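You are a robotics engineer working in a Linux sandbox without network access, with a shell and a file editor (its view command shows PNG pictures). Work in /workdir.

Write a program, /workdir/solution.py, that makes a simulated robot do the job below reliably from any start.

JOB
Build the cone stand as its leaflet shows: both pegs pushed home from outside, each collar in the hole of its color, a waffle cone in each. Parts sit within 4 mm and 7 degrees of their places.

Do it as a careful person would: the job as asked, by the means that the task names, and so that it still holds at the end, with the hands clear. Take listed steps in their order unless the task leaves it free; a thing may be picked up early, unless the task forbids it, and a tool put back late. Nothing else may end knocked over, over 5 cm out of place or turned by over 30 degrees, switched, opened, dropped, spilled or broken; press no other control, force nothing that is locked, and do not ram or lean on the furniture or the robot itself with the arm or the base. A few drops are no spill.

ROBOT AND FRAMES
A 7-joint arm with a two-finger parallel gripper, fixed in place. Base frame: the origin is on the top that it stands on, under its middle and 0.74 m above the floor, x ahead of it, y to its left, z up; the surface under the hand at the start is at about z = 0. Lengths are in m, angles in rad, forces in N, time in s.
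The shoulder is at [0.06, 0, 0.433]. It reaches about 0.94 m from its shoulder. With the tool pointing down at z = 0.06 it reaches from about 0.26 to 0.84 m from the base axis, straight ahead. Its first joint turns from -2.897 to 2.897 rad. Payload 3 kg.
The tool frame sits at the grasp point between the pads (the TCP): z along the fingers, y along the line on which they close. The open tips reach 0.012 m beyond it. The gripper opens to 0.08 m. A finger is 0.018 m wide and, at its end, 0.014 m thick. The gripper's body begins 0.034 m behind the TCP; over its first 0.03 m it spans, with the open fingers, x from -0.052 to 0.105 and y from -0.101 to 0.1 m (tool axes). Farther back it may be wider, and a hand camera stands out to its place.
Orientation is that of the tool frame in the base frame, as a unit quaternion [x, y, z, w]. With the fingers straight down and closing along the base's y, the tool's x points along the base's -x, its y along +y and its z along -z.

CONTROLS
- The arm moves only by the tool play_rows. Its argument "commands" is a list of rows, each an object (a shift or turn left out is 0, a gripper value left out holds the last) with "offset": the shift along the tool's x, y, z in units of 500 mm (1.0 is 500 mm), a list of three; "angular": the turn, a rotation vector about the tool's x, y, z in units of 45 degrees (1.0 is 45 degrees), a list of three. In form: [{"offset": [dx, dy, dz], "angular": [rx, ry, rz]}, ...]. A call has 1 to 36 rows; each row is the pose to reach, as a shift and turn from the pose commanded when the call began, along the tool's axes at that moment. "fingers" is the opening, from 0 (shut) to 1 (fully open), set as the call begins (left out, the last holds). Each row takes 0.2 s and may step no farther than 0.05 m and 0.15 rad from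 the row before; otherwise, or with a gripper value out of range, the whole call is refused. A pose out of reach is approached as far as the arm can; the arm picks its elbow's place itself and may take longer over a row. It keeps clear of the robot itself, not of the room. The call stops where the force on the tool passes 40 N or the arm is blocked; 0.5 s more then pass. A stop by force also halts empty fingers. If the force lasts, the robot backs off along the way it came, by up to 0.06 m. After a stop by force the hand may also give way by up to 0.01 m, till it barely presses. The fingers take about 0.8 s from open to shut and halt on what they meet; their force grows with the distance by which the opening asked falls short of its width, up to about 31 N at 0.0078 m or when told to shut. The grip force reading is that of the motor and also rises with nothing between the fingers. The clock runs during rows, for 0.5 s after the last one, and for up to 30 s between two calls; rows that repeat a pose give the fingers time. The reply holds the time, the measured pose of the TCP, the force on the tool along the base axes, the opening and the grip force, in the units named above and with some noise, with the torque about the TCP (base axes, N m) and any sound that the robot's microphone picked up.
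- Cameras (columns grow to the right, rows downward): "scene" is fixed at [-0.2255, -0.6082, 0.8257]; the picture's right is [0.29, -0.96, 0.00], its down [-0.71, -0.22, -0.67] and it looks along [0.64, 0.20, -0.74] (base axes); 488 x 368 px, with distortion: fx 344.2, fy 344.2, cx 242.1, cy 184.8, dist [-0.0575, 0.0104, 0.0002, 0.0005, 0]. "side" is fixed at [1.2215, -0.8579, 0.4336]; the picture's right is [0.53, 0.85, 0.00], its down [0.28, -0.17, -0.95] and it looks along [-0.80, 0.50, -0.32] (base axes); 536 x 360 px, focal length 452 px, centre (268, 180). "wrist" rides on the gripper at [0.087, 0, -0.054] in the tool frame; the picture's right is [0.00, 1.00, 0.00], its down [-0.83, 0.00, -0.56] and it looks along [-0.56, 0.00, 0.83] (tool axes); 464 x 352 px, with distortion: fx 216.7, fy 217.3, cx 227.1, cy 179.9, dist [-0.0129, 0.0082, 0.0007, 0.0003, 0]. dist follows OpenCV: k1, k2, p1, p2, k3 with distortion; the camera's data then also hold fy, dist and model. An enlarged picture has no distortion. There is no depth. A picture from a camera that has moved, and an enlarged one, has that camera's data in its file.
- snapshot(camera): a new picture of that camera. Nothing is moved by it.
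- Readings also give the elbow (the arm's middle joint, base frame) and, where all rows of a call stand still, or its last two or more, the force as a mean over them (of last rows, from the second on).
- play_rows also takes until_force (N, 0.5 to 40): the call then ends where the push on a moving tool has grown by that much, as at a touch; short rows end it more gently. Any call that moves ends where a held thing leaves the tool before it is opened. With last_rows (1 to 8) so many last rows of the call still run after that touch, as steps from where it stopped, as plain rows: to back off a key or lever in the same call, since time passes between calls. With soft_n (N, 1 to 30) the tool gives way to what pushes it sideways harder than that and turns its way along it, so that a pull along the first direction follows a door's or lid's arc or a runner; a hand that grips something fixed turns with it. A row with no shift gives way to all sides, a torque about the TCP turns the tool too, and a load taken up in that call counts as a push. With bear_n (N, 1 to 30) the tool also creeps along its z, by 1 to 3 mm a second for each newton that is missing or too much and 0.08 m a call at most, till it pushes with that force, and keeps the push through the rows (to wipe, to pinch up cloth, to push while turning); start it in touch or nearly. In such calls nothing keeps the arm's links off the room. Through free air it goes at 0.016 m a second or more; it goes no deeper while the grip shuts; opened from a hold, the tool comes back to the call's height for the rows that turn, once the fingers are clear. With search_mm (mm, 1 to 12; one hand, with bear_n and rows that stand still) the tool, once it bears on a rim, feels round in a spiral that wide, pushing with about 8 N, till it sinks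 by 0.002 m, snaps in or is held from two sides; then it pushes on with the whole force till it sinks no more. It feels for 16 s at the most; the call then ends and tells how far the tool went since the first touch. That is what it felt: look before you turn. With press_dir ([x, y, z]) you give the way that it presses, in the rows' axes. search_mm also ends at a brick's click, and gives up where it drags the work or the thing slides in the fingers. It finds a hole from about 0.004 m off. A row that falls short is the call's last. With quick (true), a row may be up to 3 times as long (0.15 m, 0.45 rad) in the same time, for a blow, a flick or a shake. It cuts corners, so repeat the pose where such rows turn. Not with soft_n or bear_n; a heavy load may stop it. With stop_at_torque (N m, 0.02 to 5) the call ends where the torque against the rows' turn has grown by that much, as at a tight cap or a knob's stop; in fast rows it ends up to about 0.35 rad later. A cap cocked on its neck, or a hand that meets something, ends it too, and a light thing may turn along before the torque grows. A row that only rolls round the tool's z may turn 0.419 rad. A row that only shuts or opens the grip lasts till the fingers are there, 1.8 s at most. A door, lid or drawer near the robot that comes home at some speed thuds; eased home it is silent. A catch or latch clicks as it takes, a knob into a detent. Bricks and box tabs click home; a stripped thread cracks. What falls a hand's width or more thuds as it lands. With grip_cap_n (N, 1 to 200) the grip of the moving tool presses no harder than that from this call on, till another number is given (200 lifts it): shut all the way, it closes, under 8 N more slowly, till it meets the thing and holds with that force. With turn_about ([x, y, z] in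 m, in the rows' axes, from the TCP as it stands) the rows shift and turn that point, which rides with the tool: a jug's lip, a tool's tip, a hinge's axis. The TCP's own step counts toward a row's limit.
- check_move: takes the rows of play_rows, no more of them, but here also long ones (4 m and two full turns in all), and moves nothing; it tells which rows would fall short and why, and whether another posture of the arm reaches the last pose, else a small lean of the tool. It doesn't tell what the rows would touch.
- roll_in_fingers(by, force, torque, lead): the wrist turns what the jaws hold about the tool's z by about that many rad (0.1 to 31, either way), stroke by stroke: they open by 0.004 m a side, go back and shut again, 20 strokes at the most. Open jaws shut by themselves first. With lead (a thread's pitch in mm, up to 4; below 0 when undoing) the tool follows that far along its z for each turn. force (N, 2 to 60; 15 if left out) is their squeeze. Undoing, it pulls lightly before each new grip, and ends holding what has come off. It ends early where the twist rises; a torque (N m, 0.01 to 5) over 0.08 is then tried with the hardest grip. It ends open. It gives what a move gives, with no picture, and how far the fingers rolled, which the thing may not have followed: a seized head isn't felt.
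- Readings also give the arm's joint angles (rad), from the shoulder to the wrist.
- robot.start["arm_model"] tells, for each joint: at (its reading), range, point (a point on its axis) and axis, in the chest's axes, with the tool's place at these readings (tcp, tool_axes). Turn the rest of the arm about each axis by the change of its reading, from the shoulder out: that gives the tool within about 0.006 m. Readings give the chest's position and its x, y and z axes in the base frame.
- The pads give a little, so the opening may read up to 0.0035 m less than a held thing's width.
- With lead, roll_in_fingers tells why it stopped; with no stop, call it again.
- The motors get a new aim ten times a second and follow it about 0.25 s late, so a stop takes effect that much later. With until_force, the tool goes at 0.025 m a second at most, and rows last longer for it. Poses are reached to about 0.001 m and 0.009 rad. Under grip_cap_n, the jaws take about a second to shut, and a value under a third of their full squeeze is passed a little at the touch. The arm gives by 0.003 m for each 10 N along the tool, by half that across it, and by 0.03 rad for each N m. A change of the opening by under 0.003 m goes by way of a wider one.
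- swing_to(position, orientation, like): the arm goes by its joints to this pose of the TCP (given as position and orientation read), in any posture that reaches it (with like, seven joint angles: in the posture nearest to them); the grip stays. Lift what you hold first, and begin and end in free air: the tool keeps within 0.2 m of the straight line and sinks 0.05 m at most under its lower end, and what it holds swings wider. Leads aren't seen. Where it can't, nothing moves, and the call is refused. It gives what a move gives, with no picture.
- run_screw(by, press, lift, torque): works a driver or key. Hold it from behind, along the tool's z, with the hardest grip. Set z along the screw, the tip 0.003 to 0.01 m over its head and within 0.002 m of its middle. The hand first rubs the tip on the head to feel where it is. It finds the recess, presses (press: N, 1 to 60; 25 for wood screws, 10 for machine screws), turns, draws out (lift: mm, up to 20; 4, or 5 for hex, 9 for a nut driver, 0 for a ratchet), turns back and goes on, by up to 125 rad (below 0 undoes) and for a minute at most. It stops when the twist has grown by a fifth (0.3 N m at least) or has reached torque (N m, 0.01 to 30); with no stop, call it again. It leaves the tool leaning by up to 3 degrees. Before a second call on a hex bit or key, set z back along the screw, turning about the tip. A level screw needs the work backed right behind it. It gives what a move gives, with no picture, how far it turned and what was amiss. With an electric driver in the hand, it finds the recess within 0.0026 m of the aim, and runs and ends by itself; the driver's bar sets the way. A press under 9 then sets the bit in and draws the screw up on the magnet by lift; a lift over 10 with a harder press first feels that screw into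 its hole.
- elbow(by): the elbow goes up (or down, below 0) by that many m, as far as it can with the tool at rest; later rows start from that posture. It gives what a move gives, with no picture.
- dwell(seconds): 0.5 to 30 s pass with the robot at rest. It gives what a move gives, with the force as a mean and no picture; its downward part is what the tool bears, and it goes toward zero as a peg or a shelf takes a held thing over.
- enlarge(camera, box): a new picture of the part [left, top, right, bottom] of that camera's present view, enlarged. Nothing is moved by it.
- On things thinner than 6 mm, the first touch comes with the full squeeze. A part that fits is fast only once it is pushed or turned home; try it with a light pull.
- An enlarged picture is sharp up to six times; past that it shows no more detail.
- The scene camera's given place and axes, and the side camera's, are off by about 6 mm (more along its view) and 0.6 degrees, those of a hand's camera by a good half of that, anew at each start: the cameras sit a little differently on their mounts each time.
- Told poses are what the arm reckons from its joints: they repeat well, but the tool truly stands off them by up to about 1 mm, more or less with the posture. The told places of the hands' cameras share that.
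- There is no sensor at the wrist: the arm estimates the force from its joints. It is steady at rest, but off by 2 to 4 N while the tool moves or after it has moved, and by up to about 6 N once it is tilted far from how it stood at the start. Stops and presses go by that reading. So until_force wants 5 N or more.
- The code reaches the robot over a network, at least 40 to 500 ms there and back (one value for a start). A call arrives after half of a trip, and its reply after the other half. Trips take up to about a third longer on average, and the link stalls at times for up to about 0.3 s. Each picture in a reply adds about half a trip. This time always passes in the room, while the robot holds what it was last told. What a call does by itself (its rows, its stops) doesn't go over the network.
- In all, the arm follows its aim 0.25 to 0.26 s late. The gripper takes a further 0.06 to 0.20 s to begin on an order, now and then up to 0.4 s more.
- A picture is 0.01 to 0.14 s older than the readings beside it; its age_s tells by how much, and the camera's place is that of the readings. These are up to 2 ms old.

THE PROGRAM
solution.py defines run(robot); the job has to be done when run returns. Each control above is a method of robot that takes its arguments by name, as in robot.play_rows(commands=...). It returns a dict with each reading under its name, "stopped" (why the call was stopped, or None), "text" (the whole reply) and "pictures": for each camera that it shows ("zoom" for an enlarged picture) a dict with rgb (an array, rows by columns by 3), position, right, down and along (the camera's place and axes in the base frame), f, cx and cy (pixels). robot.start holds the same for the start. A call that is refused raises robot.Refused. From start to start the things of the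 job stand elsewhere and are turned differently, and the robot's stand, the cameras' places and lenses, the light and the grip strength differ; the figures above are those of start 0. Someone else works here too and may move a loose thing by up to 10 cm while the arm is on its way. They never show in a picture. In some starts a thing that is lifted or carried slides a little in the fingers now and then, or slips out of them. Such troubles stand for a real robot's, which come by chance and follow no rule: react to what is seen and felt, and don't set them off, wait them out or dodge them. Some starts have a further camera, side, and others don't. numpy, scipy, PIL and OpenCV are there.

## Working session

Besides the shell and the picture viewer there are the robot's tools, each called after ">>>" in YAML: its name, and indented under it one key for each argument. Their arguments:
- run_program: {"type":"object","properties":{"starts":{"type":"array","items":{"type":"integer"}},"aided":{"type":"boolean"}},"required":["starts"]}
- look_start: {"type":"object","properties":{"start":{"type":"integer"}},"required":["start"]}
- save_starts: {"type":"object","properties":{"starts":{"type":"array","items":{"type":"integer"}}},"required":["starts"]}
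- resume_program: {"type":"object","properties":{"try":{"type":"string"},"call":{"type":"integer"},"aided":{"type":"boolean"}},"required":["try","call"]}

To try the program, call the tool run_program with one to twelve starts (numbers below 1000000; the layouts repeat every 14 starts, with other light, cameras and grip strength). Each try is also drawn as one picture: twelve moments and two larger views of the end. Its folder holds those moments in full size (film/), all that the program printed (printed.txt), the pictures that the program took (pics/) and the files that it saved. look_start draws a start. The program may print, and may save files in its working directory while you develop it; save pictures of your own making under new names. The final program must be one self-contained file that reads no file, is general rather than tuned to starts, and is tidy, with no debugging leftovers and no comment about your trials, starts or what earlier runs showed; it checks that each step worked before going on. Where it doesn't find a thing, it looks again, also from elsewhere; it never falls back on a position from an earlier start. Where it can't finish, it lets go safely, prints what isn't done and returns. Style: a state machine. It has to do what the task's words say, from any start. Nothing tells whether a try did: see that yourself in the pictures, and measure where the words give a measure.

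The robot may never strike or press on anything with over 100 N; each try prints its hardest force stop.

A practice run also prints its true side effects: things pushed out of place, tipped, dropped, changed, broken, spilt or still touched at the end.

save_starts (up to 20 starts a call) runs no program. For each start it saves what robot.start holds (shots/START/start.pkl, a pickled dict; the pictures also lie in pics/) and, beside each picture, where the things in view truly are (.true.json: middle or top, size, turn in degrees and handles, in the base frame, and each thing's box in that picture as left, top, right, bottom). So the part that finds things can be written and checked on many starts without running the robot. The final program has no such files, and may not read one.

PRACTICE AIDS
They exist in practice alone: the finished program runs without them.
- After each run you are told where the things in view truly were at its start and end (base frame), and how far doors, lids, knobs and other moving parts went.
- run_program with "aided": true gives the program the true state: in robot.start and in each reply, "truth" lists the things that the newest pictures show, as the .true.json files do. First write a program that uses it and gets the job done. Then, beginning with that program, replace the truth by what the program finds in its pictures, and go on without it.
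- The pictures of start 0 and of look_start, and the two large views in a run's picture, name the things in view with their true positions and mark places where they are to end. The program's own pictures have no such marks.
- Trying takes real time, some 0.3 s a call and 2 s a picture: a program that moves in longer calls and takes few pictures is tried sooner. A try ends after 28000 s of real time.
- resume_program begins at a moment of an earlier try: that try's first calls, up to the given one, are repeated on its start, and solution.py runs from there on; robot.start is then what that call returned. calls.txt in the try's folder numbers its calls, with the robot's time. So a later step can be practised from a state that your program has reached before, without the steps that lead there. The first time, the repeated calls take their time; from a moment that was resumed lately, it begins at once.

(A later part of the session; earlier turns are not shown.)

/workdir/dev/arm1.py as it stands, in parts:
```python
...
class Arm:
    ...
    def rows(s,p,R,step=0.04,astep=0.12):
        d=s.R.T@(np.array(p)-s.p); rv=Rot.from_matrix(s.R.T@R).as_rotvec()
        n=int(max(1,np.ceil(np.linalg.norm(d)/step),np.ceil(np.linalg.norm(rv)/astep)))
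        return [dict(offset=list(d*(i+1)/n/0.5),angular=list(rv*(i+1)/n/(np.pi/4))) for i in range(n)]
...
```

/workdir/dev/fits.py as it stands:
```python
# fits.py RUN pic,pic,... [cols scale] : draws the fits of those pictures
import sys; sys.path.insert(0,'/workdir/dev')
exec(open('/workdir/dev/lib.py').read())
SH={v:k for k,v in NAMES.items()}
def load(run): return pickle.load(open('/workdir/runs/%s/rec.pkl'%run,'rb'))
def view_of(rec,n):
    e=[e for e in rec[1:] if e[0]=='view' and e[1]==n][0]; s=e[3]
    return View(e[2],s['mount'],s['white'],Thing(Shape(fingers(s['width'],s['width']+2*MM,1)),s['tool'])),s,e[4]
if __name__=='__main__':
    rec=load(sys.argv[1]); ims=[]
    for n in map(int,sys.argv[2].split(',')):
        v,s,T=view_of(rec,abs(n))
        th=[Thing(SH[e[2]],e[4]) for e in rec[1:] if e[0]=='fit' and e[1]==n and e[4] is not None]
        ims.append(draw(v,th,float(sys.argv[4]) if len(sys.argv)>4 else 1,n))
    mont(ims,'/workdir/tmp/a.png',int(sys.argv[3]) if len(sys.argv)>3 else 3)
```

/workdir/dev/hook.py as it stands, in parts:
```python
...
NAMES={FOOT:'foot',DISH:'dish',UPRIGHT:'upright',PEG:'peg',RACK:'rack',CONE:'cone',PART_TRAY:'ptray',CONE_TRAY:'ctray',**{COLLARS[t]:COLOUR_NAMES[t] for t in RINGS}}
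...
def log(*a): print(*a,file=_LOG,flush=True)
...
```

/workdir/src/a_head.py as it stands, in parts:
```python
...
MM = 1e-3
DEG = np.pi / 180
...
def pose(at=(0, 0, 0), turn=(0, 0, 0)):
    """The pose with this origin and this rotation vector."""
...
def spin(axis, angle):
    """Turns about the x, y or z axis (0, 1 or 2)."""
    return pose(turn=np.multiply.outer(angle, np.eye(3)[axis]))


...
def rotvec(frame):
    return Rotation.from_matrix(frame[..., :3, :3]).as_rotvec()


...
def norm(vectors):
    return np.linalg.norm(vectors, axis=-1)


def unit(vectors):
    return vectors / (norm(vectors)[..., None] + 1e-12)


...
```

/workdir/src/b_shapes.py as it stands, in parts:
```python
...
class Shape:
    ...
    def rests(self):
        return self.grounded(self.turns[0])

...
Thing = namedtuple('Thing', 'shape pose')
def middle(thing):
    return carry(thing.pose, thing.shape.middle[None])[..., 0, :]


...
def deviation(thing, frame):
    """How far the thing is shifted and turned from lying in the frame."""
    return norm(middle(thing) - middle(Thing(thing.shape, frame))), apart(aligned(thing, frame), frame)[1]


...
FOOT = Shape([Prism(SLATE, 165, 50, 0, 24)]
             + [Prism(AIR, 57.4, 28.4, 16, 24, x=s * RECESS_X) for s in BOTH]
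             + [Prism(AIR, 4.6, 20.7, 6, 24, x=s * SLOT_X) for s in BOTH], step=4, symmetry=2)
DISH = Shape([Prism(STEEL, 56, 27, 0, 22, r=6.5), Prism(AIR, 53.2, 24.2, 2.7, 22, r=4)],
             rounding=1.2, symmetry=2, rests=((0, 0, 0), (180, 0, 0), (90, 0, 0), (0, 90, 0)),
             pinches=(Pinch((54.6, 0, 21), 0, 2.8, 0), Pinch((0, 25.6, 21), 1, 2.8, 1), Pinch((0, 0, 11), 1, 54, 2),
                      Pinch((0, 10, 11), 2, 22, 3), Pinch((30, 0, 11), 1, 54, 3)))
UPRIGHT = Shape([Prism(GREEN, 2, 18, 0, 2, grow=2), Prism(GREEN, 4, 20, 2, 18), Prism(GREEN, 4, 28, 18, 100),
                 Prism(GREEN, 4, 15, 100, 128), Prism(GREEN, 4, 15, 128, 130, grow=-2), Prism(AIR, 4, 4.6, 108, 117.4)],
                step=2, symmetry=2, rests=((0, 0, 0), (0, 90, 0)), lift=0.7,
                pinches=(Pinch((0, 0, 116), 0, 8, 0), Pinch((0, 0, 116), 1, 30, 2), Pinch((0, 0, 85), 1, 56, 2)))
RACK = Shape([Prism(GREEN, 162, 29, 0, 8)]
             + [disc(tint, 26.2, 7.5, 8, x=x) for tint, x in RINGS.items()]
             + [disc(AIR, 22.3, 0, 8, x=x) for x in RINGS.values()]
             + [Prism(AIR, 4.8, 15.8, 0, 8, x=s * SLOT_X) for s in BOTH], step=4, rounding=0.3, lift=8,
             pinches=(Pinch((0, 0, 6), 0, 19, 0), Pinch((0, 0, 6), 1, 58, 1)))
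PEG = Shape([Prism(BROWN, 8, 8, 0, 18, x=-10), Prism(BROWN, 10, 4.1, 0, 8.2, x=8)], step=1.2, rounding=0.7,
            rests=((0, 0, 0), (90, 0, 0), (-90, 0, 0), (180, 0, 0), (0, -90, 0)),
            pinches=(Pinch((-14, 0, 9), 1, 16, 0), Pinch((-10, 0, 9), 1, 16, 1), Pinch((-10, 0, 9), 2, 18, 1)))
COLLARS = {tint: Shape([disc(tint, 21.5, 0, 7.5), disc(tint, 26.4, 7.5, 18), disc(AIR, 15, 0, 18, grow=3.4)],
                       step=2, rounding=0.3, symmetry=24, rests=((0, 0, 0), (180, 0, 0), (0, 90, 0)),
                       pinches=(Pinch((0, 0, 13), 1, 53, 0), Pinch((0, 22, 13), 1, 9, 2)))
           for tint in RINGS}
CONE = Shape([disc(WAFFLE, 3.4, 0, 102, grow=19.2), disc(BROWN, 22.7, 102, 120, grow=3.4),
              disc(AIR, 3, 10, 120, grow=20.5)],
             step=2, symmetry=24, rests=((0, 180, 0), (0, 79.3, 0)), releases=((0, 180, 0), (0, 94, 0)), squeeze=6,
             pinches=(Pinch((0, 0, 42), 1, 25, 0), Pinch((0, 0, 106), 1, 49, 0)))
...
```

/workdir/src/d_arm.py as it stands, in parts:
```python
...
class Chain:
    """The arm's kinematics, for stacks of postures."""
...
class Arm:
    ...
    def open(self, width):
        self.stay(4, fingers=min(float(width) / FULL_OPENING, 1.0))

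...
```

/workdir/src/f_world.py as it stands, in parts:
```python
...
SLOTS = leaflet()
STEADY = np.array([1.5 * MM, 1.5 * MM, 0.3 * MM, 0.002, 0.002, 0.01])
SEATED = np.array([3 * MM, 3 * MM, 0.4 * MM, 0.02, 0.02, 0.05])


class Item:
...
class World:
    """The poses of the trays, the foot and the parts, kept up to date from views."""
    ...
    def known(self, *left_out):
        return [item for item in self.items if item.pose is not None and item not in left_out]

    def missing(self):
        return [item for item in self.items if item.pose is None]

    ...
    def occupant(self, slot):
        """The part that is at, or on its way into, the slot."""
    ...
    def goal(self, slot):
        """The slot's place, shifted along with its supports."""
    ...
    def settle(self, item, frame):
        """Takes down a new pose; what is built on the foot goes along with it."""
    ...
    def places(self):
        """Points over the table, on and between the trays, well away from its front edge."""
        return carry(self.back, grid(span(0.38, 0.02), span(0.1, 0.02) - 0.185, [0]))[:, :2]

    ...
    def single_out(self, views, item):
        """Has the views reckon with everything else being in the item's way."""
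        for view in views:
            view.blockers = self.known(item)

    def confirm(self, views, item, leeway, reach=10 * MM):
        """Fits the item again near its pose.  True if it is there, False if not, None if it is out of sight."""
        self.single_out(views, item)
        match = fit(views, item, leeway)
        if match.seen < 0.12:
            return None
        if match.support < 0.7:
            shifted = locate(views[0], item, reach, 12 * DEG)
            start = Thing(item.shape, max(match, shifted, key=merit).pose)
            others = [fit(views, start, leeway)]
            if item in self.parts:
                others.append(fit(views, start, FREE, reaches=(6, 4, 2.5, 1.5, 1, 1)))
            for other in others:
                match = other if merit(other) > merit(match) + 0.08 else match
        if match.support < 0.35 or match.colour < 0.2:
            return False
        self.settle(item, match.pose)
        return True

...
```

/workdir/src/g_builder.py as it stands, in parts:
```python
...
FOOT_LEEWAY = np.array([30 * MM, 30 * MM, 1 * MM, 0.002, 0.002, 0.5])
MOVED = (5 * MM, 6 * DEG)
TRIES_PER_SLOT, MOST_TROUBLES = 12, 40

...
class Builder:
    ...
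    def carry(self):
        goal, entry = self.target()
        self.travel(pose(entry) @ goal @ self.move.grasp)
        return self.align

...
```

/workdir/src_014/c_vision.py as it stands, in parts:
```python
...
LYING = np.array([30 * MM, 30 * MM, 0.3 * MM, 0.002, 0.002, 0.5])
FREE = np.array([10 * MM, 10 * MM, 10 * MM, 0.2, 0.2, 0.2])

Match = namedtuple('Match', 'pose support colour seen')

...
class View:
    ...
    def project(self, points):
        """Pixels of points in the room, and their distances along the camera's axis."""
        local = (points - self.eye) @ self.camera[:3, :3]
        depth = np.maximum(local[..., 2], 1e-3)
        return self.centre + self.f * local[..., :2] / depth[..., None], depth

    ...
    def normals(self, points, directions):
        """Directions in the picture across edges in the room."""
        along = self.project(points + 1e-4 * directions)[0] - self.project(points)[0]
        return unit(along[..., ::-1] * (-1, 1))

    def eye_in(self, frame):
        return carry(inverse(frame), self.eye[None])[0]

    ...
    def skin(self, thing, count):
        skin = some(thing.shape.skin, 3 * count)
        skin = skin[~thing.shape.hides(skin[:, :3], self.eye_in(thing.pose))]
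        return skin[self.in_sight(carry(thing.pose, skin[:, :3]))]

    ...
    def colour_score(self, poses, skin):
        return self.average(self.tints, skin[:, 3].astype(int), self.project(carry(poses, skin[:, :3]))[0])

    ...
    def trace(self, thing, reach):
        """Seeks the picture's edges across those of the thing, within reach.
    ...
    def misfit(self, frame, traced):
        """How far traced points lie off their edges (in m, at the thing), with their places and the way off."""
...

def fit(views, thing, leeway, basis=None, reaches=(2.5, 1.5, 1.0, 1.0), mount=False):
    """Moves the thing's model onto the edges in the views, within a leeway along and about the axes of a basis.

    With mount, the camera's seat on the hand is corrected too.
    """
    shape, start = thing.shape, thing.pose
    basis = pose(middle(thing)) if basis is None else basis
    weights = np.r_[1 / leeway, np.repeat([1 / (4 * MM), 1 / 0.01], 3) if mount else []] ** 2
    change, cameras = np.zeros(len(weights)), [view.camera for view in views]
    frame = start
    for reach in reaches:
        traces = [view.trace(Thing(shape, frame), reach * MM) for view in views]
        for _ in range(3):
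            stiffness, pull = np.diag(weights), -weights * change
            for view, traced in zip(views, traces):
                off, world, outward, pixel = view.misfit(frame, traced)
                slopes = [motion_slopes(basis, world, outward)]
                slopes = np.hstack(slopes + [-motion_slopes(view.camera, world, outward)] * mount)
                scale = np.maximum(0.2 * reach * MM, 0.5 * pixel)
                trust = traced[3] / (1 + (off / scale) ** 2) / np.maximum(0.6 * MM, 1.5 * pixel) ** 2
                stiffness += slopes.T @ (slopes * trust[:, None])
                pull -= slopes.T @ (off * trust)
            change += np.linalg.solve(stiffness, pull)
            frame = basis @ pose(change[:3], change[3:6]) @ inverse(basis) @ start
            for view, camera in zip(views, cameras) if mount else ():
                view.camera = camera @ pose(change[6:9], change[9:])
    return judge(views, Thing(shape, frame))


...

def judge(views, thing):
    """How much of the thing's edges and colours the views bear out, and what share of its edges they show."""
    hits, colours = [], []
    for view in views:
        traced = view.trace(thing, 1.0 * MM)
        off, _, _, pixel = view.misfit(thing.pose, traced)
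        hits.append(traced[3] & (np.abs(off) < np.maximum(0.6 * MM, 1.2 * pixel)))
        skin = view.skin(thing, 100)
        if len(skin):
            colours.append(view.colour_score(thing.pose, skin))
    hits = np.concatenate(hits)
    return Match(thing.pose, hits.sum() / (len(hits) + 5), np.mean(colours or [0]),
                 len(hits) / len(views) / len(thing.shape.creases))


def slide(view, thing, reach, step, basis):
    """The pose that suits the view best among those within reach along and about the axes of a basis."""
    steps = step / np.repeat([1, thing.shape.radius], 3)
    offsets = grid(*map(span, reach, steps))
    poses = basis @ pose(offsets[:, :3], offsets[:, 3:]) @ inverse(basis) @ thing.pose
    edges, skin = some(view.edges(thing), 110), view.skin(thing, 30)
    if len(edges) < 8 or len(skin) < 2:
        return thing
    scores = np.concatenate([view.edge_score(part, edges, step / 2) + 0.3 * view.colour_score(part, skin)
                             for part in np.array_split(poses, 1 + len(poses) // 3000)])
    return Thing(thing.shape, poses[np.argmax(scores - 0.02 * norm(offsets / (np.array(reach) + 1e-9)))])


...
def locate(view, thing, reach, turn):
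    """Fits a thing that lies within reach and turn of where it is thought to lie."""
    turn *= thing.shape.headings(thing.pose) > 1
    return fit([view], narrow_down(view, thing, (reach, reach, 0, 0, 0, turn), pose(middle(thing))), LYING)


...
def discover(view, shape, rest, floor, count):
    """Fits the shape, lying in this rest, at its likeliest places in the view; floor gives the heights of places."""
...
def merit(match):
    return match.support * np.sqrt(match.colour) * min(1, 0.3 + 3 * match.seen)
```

View /workdir/tmp/a.png

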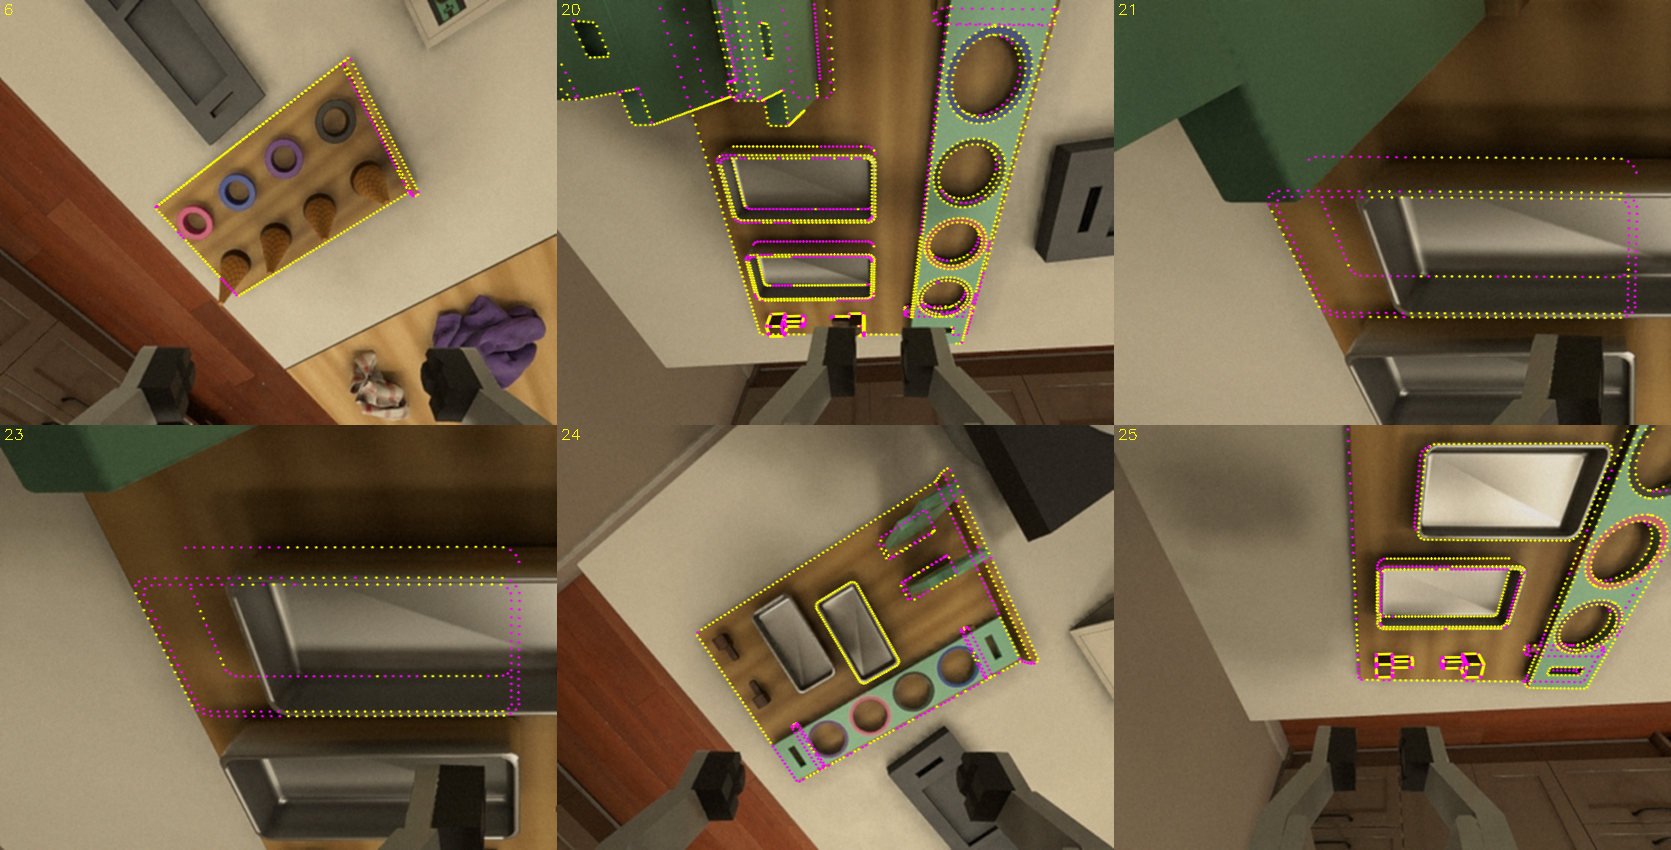

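```bash
cd /workdir; cat > dev/rd.py <<'EOF'
import sys; _a=sys.argv; sys.argv=['x']; __name__='x'
exec(open('/workdir/dev/fits.py').read()); sys.argv=_a
def world_of(s):
    w=World()
    for i,(p,l,r) in zip(w.items,s['items']): i.pose,i.last,i.refuted=p,l,list(r)
    w.back=s['back']; return w
def state_of(rec,name,n=None): return [e for e in rec[1:] if e[0]=='state' and e[1]==name and (n is None or e[2]==n)][-1][3]
EOF
cat > tmp/q.py <<'EOF'
exec(open('/workdir/dev/rd.py').read())
rec=load('015_start3'); s=state_of(rec,'plan'); w=world_of(s); ch=Chain(rec[0])
print(w.back)
for i in w.items: print(NAMES[i.shape],middle(i)*1e3,rotvec(i.pose)/DEG)
EOF
python3 tmp/q.py
```

```text
[[ 1.   -0.03  0.    0.13]
 [ 0.03  1.    0.   -0.15]
 [ 0.    0.    1.    0.  ]
 [ 0.    0.    0.    1.  ]]
ptray [ 138.8  -330.07   16.58] [ 0.04 -0.04  1.32]
ctray [ 120.09 -330.31   16.25] [-0.03  0.    1.44]
foot [ 462.6  -310.22   12.22] [-0.03  0.11  5.65]
dish [ 401.34 -316.13   27.18] [-0.21  0.31  5.47]
dish [ 524.06 -304.5    27.34] [  -1.26    1.25 -173.56]
upright [ 604.03 -296.36   71.18] [   0.18    0.   -174.44]
upright [ 322.5  -324.24   71.4 ] [-0.3   0.34  5.22]
rack [ 462.37 -310.28  111.06] [ 0.19 -0.21  5.82]
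peg [  60.3  -476.47   18.97] [ 0.    0.01 -0.66]
peg [  60.3  -476.2    20.07] [-0.72  5.58 -4.77]
purple [ 718.16 -293.51    9.02] [-0.    0.   -1.35]
pink [ 717.44 -466.8     9.02] [ 0.   0.  -2.3]
black [-152.5  -169.71   26.4 ] [-126.65    1.45  126.59]
blue [ 716.81 -379.96    9.02] [  0.   0. -10.]
cone [ 814.93 -207.82   60.01] [ -2.46 179.97  -0.01]
cone [ 814.26 -293.89   60.01] [  2.12 179.97   0.01]
cone [ 849.77 -387.73   14.51] [-108.31   12.14  130.68]
cone [ 844.94 -487.2    14.52] [-98.03  27.42 118.29]
```

```bash
cd /workdir; python3 - <<'EOF'
import pickle
L=pickle.load(open('runs/008_start5/log.pkl','rb')); print(type(L),len(L)); 
for e in (L if isinstance(L,list) else [L])[:3]: print(type(e), list(e.keys()) if isinstance(e,dict) else [type(x) for x in e])
rec=pickle.load(open('runs/015_start7/rec.pkl','rb')); v=[e for e in rec[1:] if e[0]=='view'][19]; print(v[4][:2])
EOF
cat dev/t7.py | head -40
```

```text
<class 'list'> 9
<class 'dict'> ['name', 'cam', 'pic', 'tcp', 'w', 'q', 'truth']
<class 'dict'> ['name', 'cam', 'pic', 'tcp', 'w', 'q', 'truth']
<class 'dict'> ['name', 'cam', 'pic', 'tcp', 'w', 'q', 'truth']
[{'name': 'slate foot', 'centre': [0.465, -0.334, 0.012], 'size': [0.33, 0.1, 0.024], 'yaw': 3.0, 'tilt': 0, 'foot_top_z': [0.0, 0.024]}, {'name': 'drip dish', 'centre': [0.1, -0.304, 0.021], 'size': [0.112, 0.054, 0.022], 'yaw': -5.0, 'tilt': 0, 'foot_top_z': [0.01, 0.032]}]
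exec(open('/workdir/dev/lib.py').read())
from scipy.optimize import minimize
L=pickle.load(open('/workdir/runs/006_start0/log.pkl','rb')); T=truth_things(0)
cal=pickle.load(open('/workdir/tmp/cal.pkl','rb'))[0]
def views(key):
    out=[]
    for i,e in enumerate(L):
        if e['cam']=='wristzoom' and e['name'].startswith(key):
            v=View(e['pic'],cal,np.array([0.76,0.71,0.57]))
            t=min([t for t in T if key[:2] in t.shape.name.split()[-1][:2]],key=lambda t:norm(v.project(carry(t.pose,t.shape.middle[None]))[0][0]-v.size/2)); out.append((v,pose([0.0009,0.0003,0])@t.pose))
    return out
models={'dish':(lambda a,b,h,r,w,rho,f:Shape('d',[Prism(STEEL,a,b,0,h,r=r),Prism(AIR,a-w,b-w,f,h,r=max(r-w,1))],rounding=rho),[55.8,26.8,22,6,3,1.4,3]),
 'peg':(lambda a,b,h,l,w,hh,rho:Shape('p',[Prism(BROWN,a,b,0,h,x=-10),Prism(BROWN,l,w,0,hh,x=-10+a+l)],step=1.2,rounding=rho),[7.9,7.9,18,9.3,4,8,1.0]),
 'collar':(lambda r,h,h0,r0,r1,rho:Shape('c',[disc(BLUE,21.5,0,h0),disc(BLUE,r,h0,h),disc(AIR,r0,0,h,grow=r1-r0)],step=2,rounding=rho),[26.5,18,8,15.3,18.3,0.3]),
 'cone':(lambda r0,r1,r2,r3,h:Shape('c',[disc(WAFFLE,r0,0,h,grow=r1-r0),disc(BROWN,r2,h,120,grow=r3-r2)],step=2),[3.2,22.1,22.4,25.7,102]),
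 'rack':(lambda a,b,r,rr,sa,sb,rho:Shape('r',[Prism(GREEN,a,b,0,8)]+[disc(t,rr,7.5,8,x=x) for t,x in RINGS.items()]+[disc(AIR,r,0,8,x=x) for x in RINGS.values()]+[Prism(AIR,sa,sb,0,8,x=s*140) for s in BOTH],step=2,rounding=rho),[162,29,22.4,26.2,4.9,15.9,0.1])}
for key in sys.argv[1].split(','):
    make,x=models[key]; x=np.array(x,float); V=views(key); P=[p for v,p in V]
    def cost(x,show=False):
        sh=make(*x); c=[]
        for (v,_),p in zip(V,P):
            tr=v.trace(Thing(sh,p),1.2*MM); off=v.misfit(p,tr)[0]; c.append(np.mean(np.where(tr[3],np.exp(-(off/0.45e-3)**2),0)))
        return -np.mean(c)
    for it in range(3):
        sh=make(*x); M=[fit([v],Thing(sh,p),LYING,reaches=(1.5,1,1)) for (v,_),p in zip(V,P)]; P=[m.pose for m in M]
        for k in range(len(x)):
            ds=np.array([-0.6,-0.3,-0.12,0,0.12,0.3,0.6]); cs=[cost(x+np.eye(len(x))[k]*d) for d in ds]; x[k]+=ds[np.argmin(cs)]
        print(key,x,'%.3f'%cost(x),'sup',np.array([m.support for m in M]))
    print(np.array([(p-q)[:2,3]*1e3 for (v,q),p in zip(V,P)]).T)
    if key==sys.argv[1].split(',')[0]: mont([draw(v,[Thing(make(*x),p)],1.4,'',1.2) for (v,_),p in zip(V,P)][:6],'/workdir/tmp/a.png',3)
```

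```bash
cd /workdir; cp -r src src_015; python3 - <<'EOF'
import re
p='src/c_vision.py'; s=open(p).read()
s=s.replace("Match = namedtuple('Match', 'pose support colour seen')","Match = namedtuple('Match', 'pose support colour seen evidence')")
old=s[s.index("def judge(views, thing):"):s.index("def slide(")]
new='''def judge(views, thing):
    """How well the views bear the thing out.

    support is the share of its edges in sight that are found, and is held down where those that run one way
    are missing.  colour is the share of its surface that has the right hue, seen the share of its edges that
    is in sight, and evidence the length of the edges found, less half of those missed.
    """
    hits, outward = (np.concatenate(rows) for rows in zip(*[view.bears_out(thing)[:2] for view in views]))
    weights = (unit(outward[:, :2]) @ spin(2, np.arange(6) * np.pi / 6)[:, :2, 0].T) ** 4
    weakest = ((hits @ weights + 2) / (weights.sum(0) + 4)).min()
    colours = [view.colour_score(thing.pose, skin) for view in views if len(skin := view.skin(thing, 100))]
    return Match(thing.pose, min(hits.sum() / (len(hits) + 5), weakest + WEAK), np.mean(colours or [0]),
                 len(hits) / len(views) / len(thing.shape.creases), (1.5 * hits - 0.5).sum() * thing.shape.step)


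'''
s=s.replace(old,new)
s=s.replace('''

def fit(views, thing, leeway''','''
    def bears_out(self, thing):
        """For the thing's edge points in sight: whether the picture has an edge there, the way across, and the trace."""
        traced = self.trace(thing, 1.0 * MM)
        off, _, outward, pixel = self.misfit(thing.pose, traced)
        return traced[3] & (np.abs(off) < np.maximum(0.6 * MM, 1.2 * pixel)), outward, traced

    def borrowed(self, thing):
        """The share of the edges found for the thing that a blocker accounts for just as well."""
        hits, _, (_, pixels, normals, _) = self.bears_out(thing)
        taken = np.zeros(len(hits), bool)
        for blocker in self.blockers:
            edges = blocker.shape.edges(self.eye_in(blocker.pose))
            points = carry(blocker.pose, edges[:, :3])
            theirs, depth = self.project(points)
            across = self.normals(points, edges[:, 3:] @ blocker.pose[:3, :3].T)
            off, scale = pixels[:, None] - theirs, self.f / depth
            taken |= ((norm(off) < 1 + 0.6 * blocker.shape.step * scale) & (np.abs(normals @ across.T) > 0.9)
                      & (np.abs((off * across).sum(-1)) < 1 + 1 * MM * scale)).any(1)
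        return (taken & hits).sum() / (hits.sum() + 1)


def fit(views, thing, leeway''')
s=s.replace("Match = namedtuple","WEAK = 0.2\nMatch = namedtuple")
open(p,'w').write(s)
EOF
python3 --version
cat > dev/b1.py <<'EOF'
# true against false single-view fits
exec(open('/workdir/dev/rd.py').read())
TN={'slate foot':FOOT,'drip dish':DISH,'upright':UPRIGHT,'locking peg':PEG,'cone rack':RACK,'waffle cone':CONE}
rng=np.random.default_rng(0); rows=[]
for run in sys.argv[1:]:
    rec=load(run)
    fits={}
    for e in rec[1:]:
        if e[0]=='fit': fits.setdefault(e[1],[]).append(e)
    for e in rec[1:]:
        if e[0]!='view' or e[3]['cal']<2 or not e[4] or e[1] not in fits: continue
        v,s,T=view_of(rec,e[1]); w=world_of(s)
        for f in fits[e[1]]:
            sh=SH[f[2]]
            if f[4] is None or 'tray' in f[2]: continue
            C=[t for t in T if TN.get(t['name'],0) is sh or (t['name']=='cone collar' and sh in COLLARS.values())]
            if not C: continue
            m=middle(Thing(sh,f[4])); t=min(C,key=lambda t:norm(m-t['centre']))
            if t['tilt']>1.5 or norm(m-s['drift']-t['centre'])>0.04 or abs(f[4][2,2])<0.9 or (s['holding'] and t['foot_top_z'][0]>0.03): continue
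            P=pose(np.array(t['centre'][:2]+[t['foot_top_z'][0]])+s['drift'],[0,0,t['yaw']*DEG])@sh.rests[0]
            v.blockers=[i for i in w.known() if not (i.shape is sh and norm(middle(i)-t['centre'])<0.04)]
            def feat(P,true):
                global WEAK
                WEAK=9; a=judge([v],Thing(sh,P)); WEAK=0; b=judge([v],Thing(sh,P)); WEAK=0.2
                if a.seen>0.12: rows.append((f[2],true,a.support,b.support,a.colour,a.seen,run,e[1]))
            feat(fit([v],Thing(sh,P),LYING).pose,1)
            for k in range(4):
                a=t['yaw']*DEG+k*np.pi/2+rng.normal()*0.15*(k%2); d=rng.uniform(0.016,0.05)
                Q=locate(v,Thing(sh,pose([d*np.cos(a),d*np.sin(a),0])@P),10*MM,12*DEG).pose
                if min(norm(middle(Thing(sh,Q))-u['centre']-s['drift']) for u in C)>0.005: feat(Q,0)
pickle.dump(rows,open('/workdir/tmp/b1.pkl','wb'))
for n in sorted({r[0] for r in rows}):
    for true in (1,0):
        A=np.array([r[2:6] for r in rows if r[0]==n and r[1]==true])
        if len(A):
            q=(0,5,25,50) if true else (50,75,95,100)
            print(n,true,len(A),'sup',np.percentile(A[:,0],q),'weak',np.percentile(A[:,1],q),'col',np.percentile(A[:,2],q),'merit',np.percentile(np.minimum(A[:,0],A[:,1]+0.2)*np.sqrt(A[:,2]),q))
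EOF
time python3 dev/b1.py 014_start0 015_start3 015_start7
```

```text
Python 3.13.15
black 1 2 sup [0.88 0.88 0.88 0.89] weak [0.8  0.8  0.81 0.83] col [0.57 0.58 0.58 0.58] merit [0.67 0.67 0.67 0.67]
black 0 7 sup [0.16 0.23 0.3  0.3 ] weak [0.13 0.15 0.2  0.22] col [0.22 0.36 0.54 0.57] merit [0.06 0.13 0.22 0.23]
blue 1 3 sup [0.79 0.8  0.86 0.94] weak [0.77 0.78 0.84 0.91] col [0.64 0.65 0.65 0.66] merit [0.67 0.68 0.71 0.75]
blue 0 11 sup [0.13 0.15 0.19 0.22] weak [0.11 0.13 0.17 0.21] col [0.17 0.21 0.25 0.25] merit [0.05 0.06 0.08 0.09]
cone 1 10 sup [0.81 0.81 0.81 0.85] weak [0.77 0.77 0.78 0.83] col [0.66 0.68 0.76 0.83] merit [0.66 0.67 0.74 0.76]
cone 0 35 sup [0.25 0.32 0.47 0.47] weak [0.16 0.22 0.4  0.44] col [0.44 0.59 0.73 0.75] merit [0.16 0.24 0.39 0.4 ]
dish 1 39 sup [0.38 0.61 0.64 0.73] weak [0.36 0.51 0.58 0.63] col [0.38 0.43 0.6  0.67] merit [0.35 0.41 0.51 0.55]
dish 0 141 sup [0.37 0.46 0.57 0.8 ] weak [0.25 0.32 0.42 0.47] col [0.54 0.68 0.88 0.96] merit [0.25 0.31 0.36 0.5 ]
foot 1 44 sup [0.67 0.68 0.73 0.82] weak [0.19 0.34 0.51 0.66] col [0.56 0.62 0.74 0.86] merit [0.34 0.43 0.62 0.68]
foot 0 150 sup [0.48 0.62 0.79 0.88] weak [0.22 0.29 0.44 0.69] col [0.73 0.81 0.93 0.98] merit [0.3  0.39 0.49 0.76]
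peg 1 38 sup [0.48 0.49 0.55 0.59] weak [0.26 0.27 0.38 0.45] col [0.46 0.47 0.57 0.64] merit [0.35 0.36 0.43 0.51]
peg 0 138 sup [0.26 0.33 0.46 0.53] weak [0.16 0.26 0.39 0.45] col [0.29 0.46 0.67 0.84] merit [0.13 0.19 0.29 0.34]
pink 1 3 sup [0.77 0.77 0.79 0.81] weak [0.69 0.7  0.74 0.79] col [0.61 0.61 0.61 0.62] merit [0.63 0.63 0.63 0.63]
pink 0 10 sup [0.16 0.2  0.25 0.28] weak [0.1  0.13 0.14 0.14] col [0.1  0.22 0.29 0.29] merit [0.05 0.08 0.13 0.15]
purple 1 3 sup [0.8  0.81 0.85 0.91] weak [0.79 0.79 0.82 0.85] col [0.6  0.61 0.65 0.7 ] merit [0.62 0.64 0.69 0.76]
purple 0 11 sup [0.16 0.25 0.27 0.28] weak [0.11 0.18 0.24 0.26] col [0.18 0.34 0.51 0.6 ] merit [0.07 0.15 0.18 0.19]
rack 1 24 sup [0.52 0.73 0.79 0.83] weak [0.44 0.67 0.71 0.8 ] col [0.52 0.54 0.6  0.62] merit [0.38 0.57 0.64 0.66]
rack 0 90 sup [0.28 0.36 0.51 0.79] weak [0.16 0.25 0.44 0.76] col [0.33 0.39 0.5  0.56] merit [0.16 0.23 0.32 0.48]
upright 1 53 sup [0.53 0.59 0.69 0.78] weak [0.26 0.36 0.51 0.58] col [0.46 0.6  0.83 0.89] merit [0.37 0.49 0.61 0.69]
upright 0 178 sup [0.27 0.39 0.62 0.77] weak [0.16 0.22 0.32 0.4 ] col [0.57 0.8  0.94 0.98] merit [0.19 0.29 0.41 0.55]
real	2m30.691s
user	2m28.481s
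sys	0m2.367s
```

```bash
cd /workdir; python3 - <<'EOF'
p='src/f_world.py'; s=open(p).read()
old=s[s.index("    def confirm(self"):]
new='''    def confirm(self, views, item, leeway, least=0.3):
        """Fits the item again near its pose.  True if it is there, False if not, None if it is out of sight.

        Where the fit is not beyond doubt, it has to hold its own against poses farther off, and in a slot
        against cocked ones.
        """
        self.single_out(views, item)
        match = fit(views, item, leeway)
        if match.seen < 0.12:
            return None
        for reach in (12 * MM, 45 * MM):
            if match.support < 0.86 - 2 * reach:
                start = Thing(item.shape, locate(views[0], item, reach, 12 * DEG).pose)
                rivals = [fit(views, start, leeway)]
                if leeway is SEATED:
                    rivals += [fit(views, thing, FREE, reaches=WIDE) for thing in (item, start)]
                for rival in rivals:
                    thing = Thing(item.shape, rival.pose)
                    if outdoes(item.shape, rival, match) and views[0].borrowed(thing) < 0.5:
                        match = rival
        if merit(match) < least:
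            return False
        self.settle(item, match.pose)
        return True

    def find(self, views, items, thorough):
        """Seeks missing items in views of one patch.  If thorough, they may lie in any way, and in refuted poses."""
        found = []
        for shape, count in Counter(item.shape for item in items).items():
            item = next(item for item in items if item.shape is shape)
            self.single_out(views, item)
            anywhere = item.last is not None or thorough
            floor = self.floor(item, anywhere)
            starts = [(match.pose, 0.75 if k else 1)
                      for k, rest in enumerate(shape.rests if anywhere else shape.rests[:1])
                      for view in views for match in discover(view, shape, rest, floor, count + 2) if merit(match) > 0.2]
            if item.last is not None:
                starts += [(self.goal(slot), 1) for slot in SLOTS if slot.shape is shape and not self.occupant(slot)]
            for frame, likely in starts:
                match = fit(views, Thing(shape, frame), LYING)
                if anywhere and item in self.parts and match.support < 0.8:
                    leaning = fit(views, Thing(shape, frame), FREE, reaches=WIDE)
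                    match, likely = (leaning, 0.75) if outdoes(shape, leaning, match) else (match, likely)
                found.append((likely * match.evidence * np.sqrt(match.colour), shape, match.pose))
        for _, shape, frame in sorted(found, key=lambda entry: -entry[0]):
            item = next((item for item in items if item.shape is shape and item.pose is None), None)
            if item and self.credible(views, item, frame, thorough):
                self.settle(item, frame)

    def credible(self, views, item, frame, thorough):
        """Whether each view bears out the item in this pose, by edges that belong to nothing else."""
        thing = Thing(item.shape, frame)
        if not thorough and any(np.less(deviation(thing, wrong), MOVED).all() for wrong in item.refuted[:-1]):
            return False
        self.single_out(views, item)
        merits = [merit(judge([view], thing)) for view in views]
        return (min(merits) > 0.26 and np.mean(merits) > (0.3 if item in self.trays else 0.36)
                and np.mean([view.borrowed(thing) for view in views]) < 0.5)


'''
s=s.replace(old,new)
s=s.replace("SEATED = np.array([3 * MM, 3 * MM, 0.4 * MM, 0.02, 0.02, 0.05])\n","SEATED = np.array([3 * MM, 3 * MM, 0.4 * MM, 0.02, 0.02, 0.05])\nMOVED = (5 * MM, 6 * DEG)\n")
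open(p,'w').write(s)
p='src/c_vision.py'; s=open(p).read()
s=s.replace("WEAK = 0.2\n","").replace("weakest + WEAK","weakest + 0.25")
s=s.replace("FREE = np.array([10 * MM, 10 * MM, 10 * MM, 0.2, 0.2, 0.2])\n","FREE = np.array([10 * MM, 10 * MM, 10 * MM, 0.2, 0.2, 0.2])\nWIDE = (6, 4, 2.5, 1.5, 1, 1)\n")
s=s.rstrip('\n')+'''


def outdoes(shape, rival, match):
    """Whether the rival is clearly another pose than the match, and clearly a better one."""
    differs = np.greater(deviation(Thing(shape, rival.pose), match.pose), (2 * MM, 3.5 * DEG)).any()
    return differs and merit(rival) > merit(match) + 0.07 and rival.evidence > match.evidence


'''
open(p,'w').write(s)
p='src/g_builder.py'; s=open(p).read()
s=s.replace("MOVED = (5 * MM, 6 * DEG)\n","")
open(p,'w').write(s)
EOF
cat > dev/b2.py <<'EOF'
# confirm() from true and stale poses
exec(open('/workdir/dev/rd.py').read())
TN={'slate foot':FOOT,'drip dish':DISH,'upright':UPRIGHT,'locking peg':PEG,'cone rack':RACK,'waffle cone':CONE}
rng=np.random.default_rng(0); C=Counter()
for run in sys.argv[1:]:
    rec=load(run); state=None; fits={}
    for e in rec[1:]:
        if e[0]=='fit': fits.setdefault(e[1],[]).append(e)
    for e in rec[1:]:
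        if e[0]=='state': state=e[1]
        if e[0]!='view' or state not in('inspect','pick') or not e[4] or e[1] not in fits: continue
        v,s,T=view_of(rec,e[1])
        for f in fits[e[1]]:
            sh=SH[f[2]]; w=world_of(s)
            if f[4] is None or 'tray' in f[2]: continue
            item=min([i for i in w.known() if i.shape is sh],key=lambda i:deviation(i,f[3])[0]); target=item is w.items[s['part']]
            K=[t for t in T if TN.get(t['name'],0) is sh or (t['name']=='cone collar' and sh in COLLARS.values())]
            if not K: continue
            m=middle(item); t=min(K,key=lambda t:norm(m-t['centre']))
            if t['tilt']>1.5 or norm(m-s['drift']-t['centre'])>0.04 or abs(f[4][2,2])<0.9: continue
            P=pose(np.array(t['centre'][:2]+[t['foot_top_z'][0]])+s['drift'],[0,0,t['yaw']*DEG])@sh.rests[0]
            for k in range(5 if target else 1):
                a=t['yaw']*DEG+k*np.pi/2+rng.normal()*0.3*(k>2); d=rng.uniform(0.02,0.07)*(k>0)
                item.pose=pose([d*np.cos(a),d*np.sin(a),0])@P
                r=w.confirm([v],item,LYING,0.3 if target else 0.2); err=deviation(item,P)[0]
                res='none' if r is None else 'lost' if not r else 'ok' if err<0.004 else 'WRONG'
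                C[(f[2],state,'target' if target else 'other','stale' if k else 'true',res)]+=1
                if res=='WRONG' or (res=='lost' and not k): print(run,e[1],f[2],state,target,'d%.0f'%(d*1e3),res,'err%.0f'%(err*1e3),'%.2f %.2f %.2f'%judge([v],item)[1:4],flush=True)
for k in sorted(C): print(k,C[k])
EOF
time python3 dev/b2.py 014_start0 015_start3 015_start7 | awk '{printf "%s; ", $0} NR%3==0{print ""}'
```

```text
014_start0 14 dish inspect True d66 WRONG err12 0.43 0.68 0.74; 014_start0 15 dish inspect True d53 WRONG err66 0.51 0.42 0.68; 014_start0 16 dish pick True d62 WRONG err18 0.37 0.68 0.60; 
014_start0 23 dish pick True d57 WRONG err5 0.70 0.43 0.73; 014_start0 27 upright inspect True d68 WRONG err14 0.47 0.74 0.24; 014_start0 28 upright pick True d67 WRONG err10 0.44 0.79 0.24; 
014_start0 37 rack inspect True d68 WRONG err62 0.54 0.33 0.78; 014_start0 43 peg pick True d53 WRONG err67 0.62 0.85 0.08; 014_start0 62 foot inspect False d0 WRONG err6 0.55 0.81 0.36; 
014_start0 80 foot inspect False d0 WRONG err6 0.81 0.84 0.15; 015_start3 27 dish inspect True d55 WRONG err65 0.52 0.39 0.67; 015_start3 28 dish pick True d69 WRONG err19 0.36 0.73 0.59; 
015_start3 28 dish pick True d66 WRONG err14 0.49 0.62 0.66; 015_start3 33 dish pick True d58 WRONG err4 0.49 0.40 0.73; 015_start3 37 upright inspect True d65 WRONG err8 0.38 0.77 0.24; 
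015_start3 38 upright pick True d59 WRONG err30 0.41 0.60 0.35; 015_start3 47 rack inspect True d69 WRONG err62 0.53 0.36 0.72; 015_start3 48 rack pick True d52 WRONG err63 0.79 0.43 0.60; 
015_start3 48 rack pick True d46 WRONG err62 0.78 0.41 0.62; 015_start7 20 dish inspect True d67 WRONG err16 0.45 0.57 0.71; 015_start7 20 dish inspect True d63 WRONG err9 0.46 0.66 0.74; 
015_start7 21 dish pick True d33 WRONG err27 0.50 0.53 0.67; 015_start7 22 dish inspect True d59 WRONG err54 0.40 0.63 0.70; 015_start7 23 dish pick True d55 WRONG err56 0.39 0.67 0.60; 
015_start7 26 dish pick True d61 WRONG err19 0.52 0.38 0.73; ('dish', 'inspect', 'other', 'true', 'ok') 7; ('dish', 'inspect', 'target', 'stale', 'WRONG') 6; 
('dish', 'inspect', 'target', 'stale', 'lost') 12; ('dish', 'inspect', 'target', 'stale', 'ok') 22; ('dish', 'inspect', 'target', 'true', 'ok') 10; 
('dish', 'pick', 'target', 'stale', 'WRONG') 8; ('dish', 'pick', 'target', 'stale', 'lost') 7; ('dish', 'pick', 'target', 'stale', 'ok') 17; 
('dish', 'pick', 'target', 'true', 'ok') 8; ('foot', 'inspect', 'other', 'true', 'WRONG') 2; ('foot', 'inspect', 'other', 'true', 'ok') 17; 
('peg', 'inspect', 'other', 'true', 'ok') 26; ('peg', 'inspect', 'target', 'stale', 'lost') 2; ('peg', 'inspect', 'target', 'stale', 'ok') 2; 
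('peg', 'inspect', 'target', 'true', 'ok') 1; ('peg', 'pick', 'target', 'stale', 'WRONG') 1; ('peg', 'pick', 'target', 'stale', 'none') 4; 
('peg', 'pick', 'target', 'stale', 'ok') 7; ('peg', 'pick', 'target', 'true', 'ok') 3; ('rack', 'inspect', 'other', 'true', 'none') 4; 
('rack', 'inspect', 'other', 'true', 'ok') 15; ('rack', 'inspect', 'target', 'stale', 'WRONG') 2; ('rack', 'inspect', 'target', 'stale', 'lost') 1; 
('rack', 'inspect', 'target', 'stale', 'ok') 5; ('rack', 'inspect', 'target', 'true', 'ok') 2; ('rack', 'pick', 'target', 'stale', 'WRONG') 2; 
('rack', 'pick', 'target', 'stale', 'ok') 6; ('rack', 'pick', 'target', 'true', 'ok') 2; ('upright', 'inspect', 'other', 'true', 'none') 7; 
('upright', 'inspect', 'other', 'true', 'ok') 19; ('upright', 'inspect', 'target', 'stale', 'WRONG') 2; ('upright', 'inspect', 'target', 'stale', 'lost') 5; 
('upright', 'inspect', 'target', 'stale', 'ok') 9; ('upright', 'inspect', 'target', 'true', 'ok') 4; ('upright', 'pick', 'target', 'stale', 'WRONG') 2; 
('upright', 'pick', 'target', 'stale', 'lost') 1; ('upright', 'pick', 'target', 'stale', 'none') 3; ('upright', 'pick', 'target', 'stale', 'ok') 10; 
('upright', 'pick', 'target', 'true', 'ok') 4; 
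real	2m8.806s
user	2m10.759s
sys	0m1.221s
```

```bash
cd /workdir; python3 - <<'EOF'
p='src/f_world.py'; s=open(p).read()
old=s[s.index("    def confirm(self"):s.index("    def find(self")]
new='''    def confirm(self, views, item, leeway, least=0.3):
        """Fits the item again near its pose.  True if it is there, False if not, None if it is out of sight."""
        self.single_out(views, item)
        match = fit(views, item, leeway)
        if match.seen < 0.12:
            return None
        if match.support < 0.8:
            start = Thing(item.shape, locate(views[0], item, 12 * MM, 12 * DEG).pose)
            rivals = [fit(views, start, leeway)]
            if leeway is SEATED:
                rivals += [fit(views, thing, FREE, reaches=WIDE) for thing in (item, start)]
            for rival in rivals:
                match = rival if outdoes(item.shape, rival, match) else match
        if merit(match) < least:
            return False
        self.settle(item, match.pose)
        return True

    def displaced(self, view, item):
        """Whether the view shows the item better at another place nearby."""
        self.single_out([view], item)
        match, centre = judge([view], item), middle(item) * (1, 1, 0)

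        def floor(places):
            return np.pad(places[norm(places - centre[:2]) < 0.115], ((0, 0), (0, 1)))

        rivals = discover(view, item.shape, pose(-centre) @ item.pose, floor, 4) if match.support < 0.85 else ()
        return any(outdoes(item.shape, rival, match) and view.borrowed(Thing(item.shape, rival.pose)) < 0.5
                   for rival in rivals)

'''
s=s.replace(old,new)
open(p,'w').write(s)
p='dev/b2.py'; s=open(p).read()
s=s.replace("state not in('inspect','pick')","state not in('inspect',)")
s=s.replace("err=deviation(item,P)[0]","r=False if r and target and w.displaced(v,item) else r; err=deviation(item,P)[0]")
s=s.replace("for k in range(5 if target else 1)","for k in range(9 if target else 0)").replace("0.02,0.07","0.015,0.1")
open(p,'w').write(s)
EOF
time python3 dev/b2.py 014_start0 015_start3 015_start7 | awk '{printf "%s; ", $0} NR%3==0{print ""}'
```

```text
015_start3 26 dish inspect True d85 WRONG err84 0.71 0.60 0.60; 015_start3 37 upright inspect True d63 WRONG err56 0.65 0.91 0.42; 015_start7 20 dish inspect True d21 WRONG err6 0.50 0.63 0.71; 
015_start7 20 dish inspect True d99 WRONG err83 0.59 0.65 0.66; 015_start7 22 dish inspect True d83 WRONG err76 0.60 0.67 0.70; 015_start7 25 dish inspect True d88 WRONG err77 0.88 0.66 0.36; 
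('dish', 'inspect', 'target', 'stale', 'WRONG') 5; ('dish', 'inspect', 'target', 'stale', 'lost') 71; ('dish', 'inspect', 'target', 'stale', 'ok') 4; 
('dish', 'inspect', 'target', 'true', 'ok') 10; ('peg', 'inspect', 'target', 'stale', 'lost') 6; ('peg', 'inspect', 'target', 'stale', 'ok') 2; 
('peg', 'inspect', 'target', 'true', 'ok') 1; ('rack', 'inspect', 'target', 'stale', 'lost') 16; ('rack', 'inspect', 'target', 'true', 'ok') 2; 
('upright', 'inspect', 'target', 'stale', 'WRONG') 1; ('upright', 'inspect', 'target', 'stale', 'lost') 28; ('upright', 'inspect', 'target', 'stale', 'ok') 3; 
('upright', 'inspect', 'target', 'true', 'ok') 4; 
real	1m35.895s
user	1m13.857s
sys	0m2.860s
```

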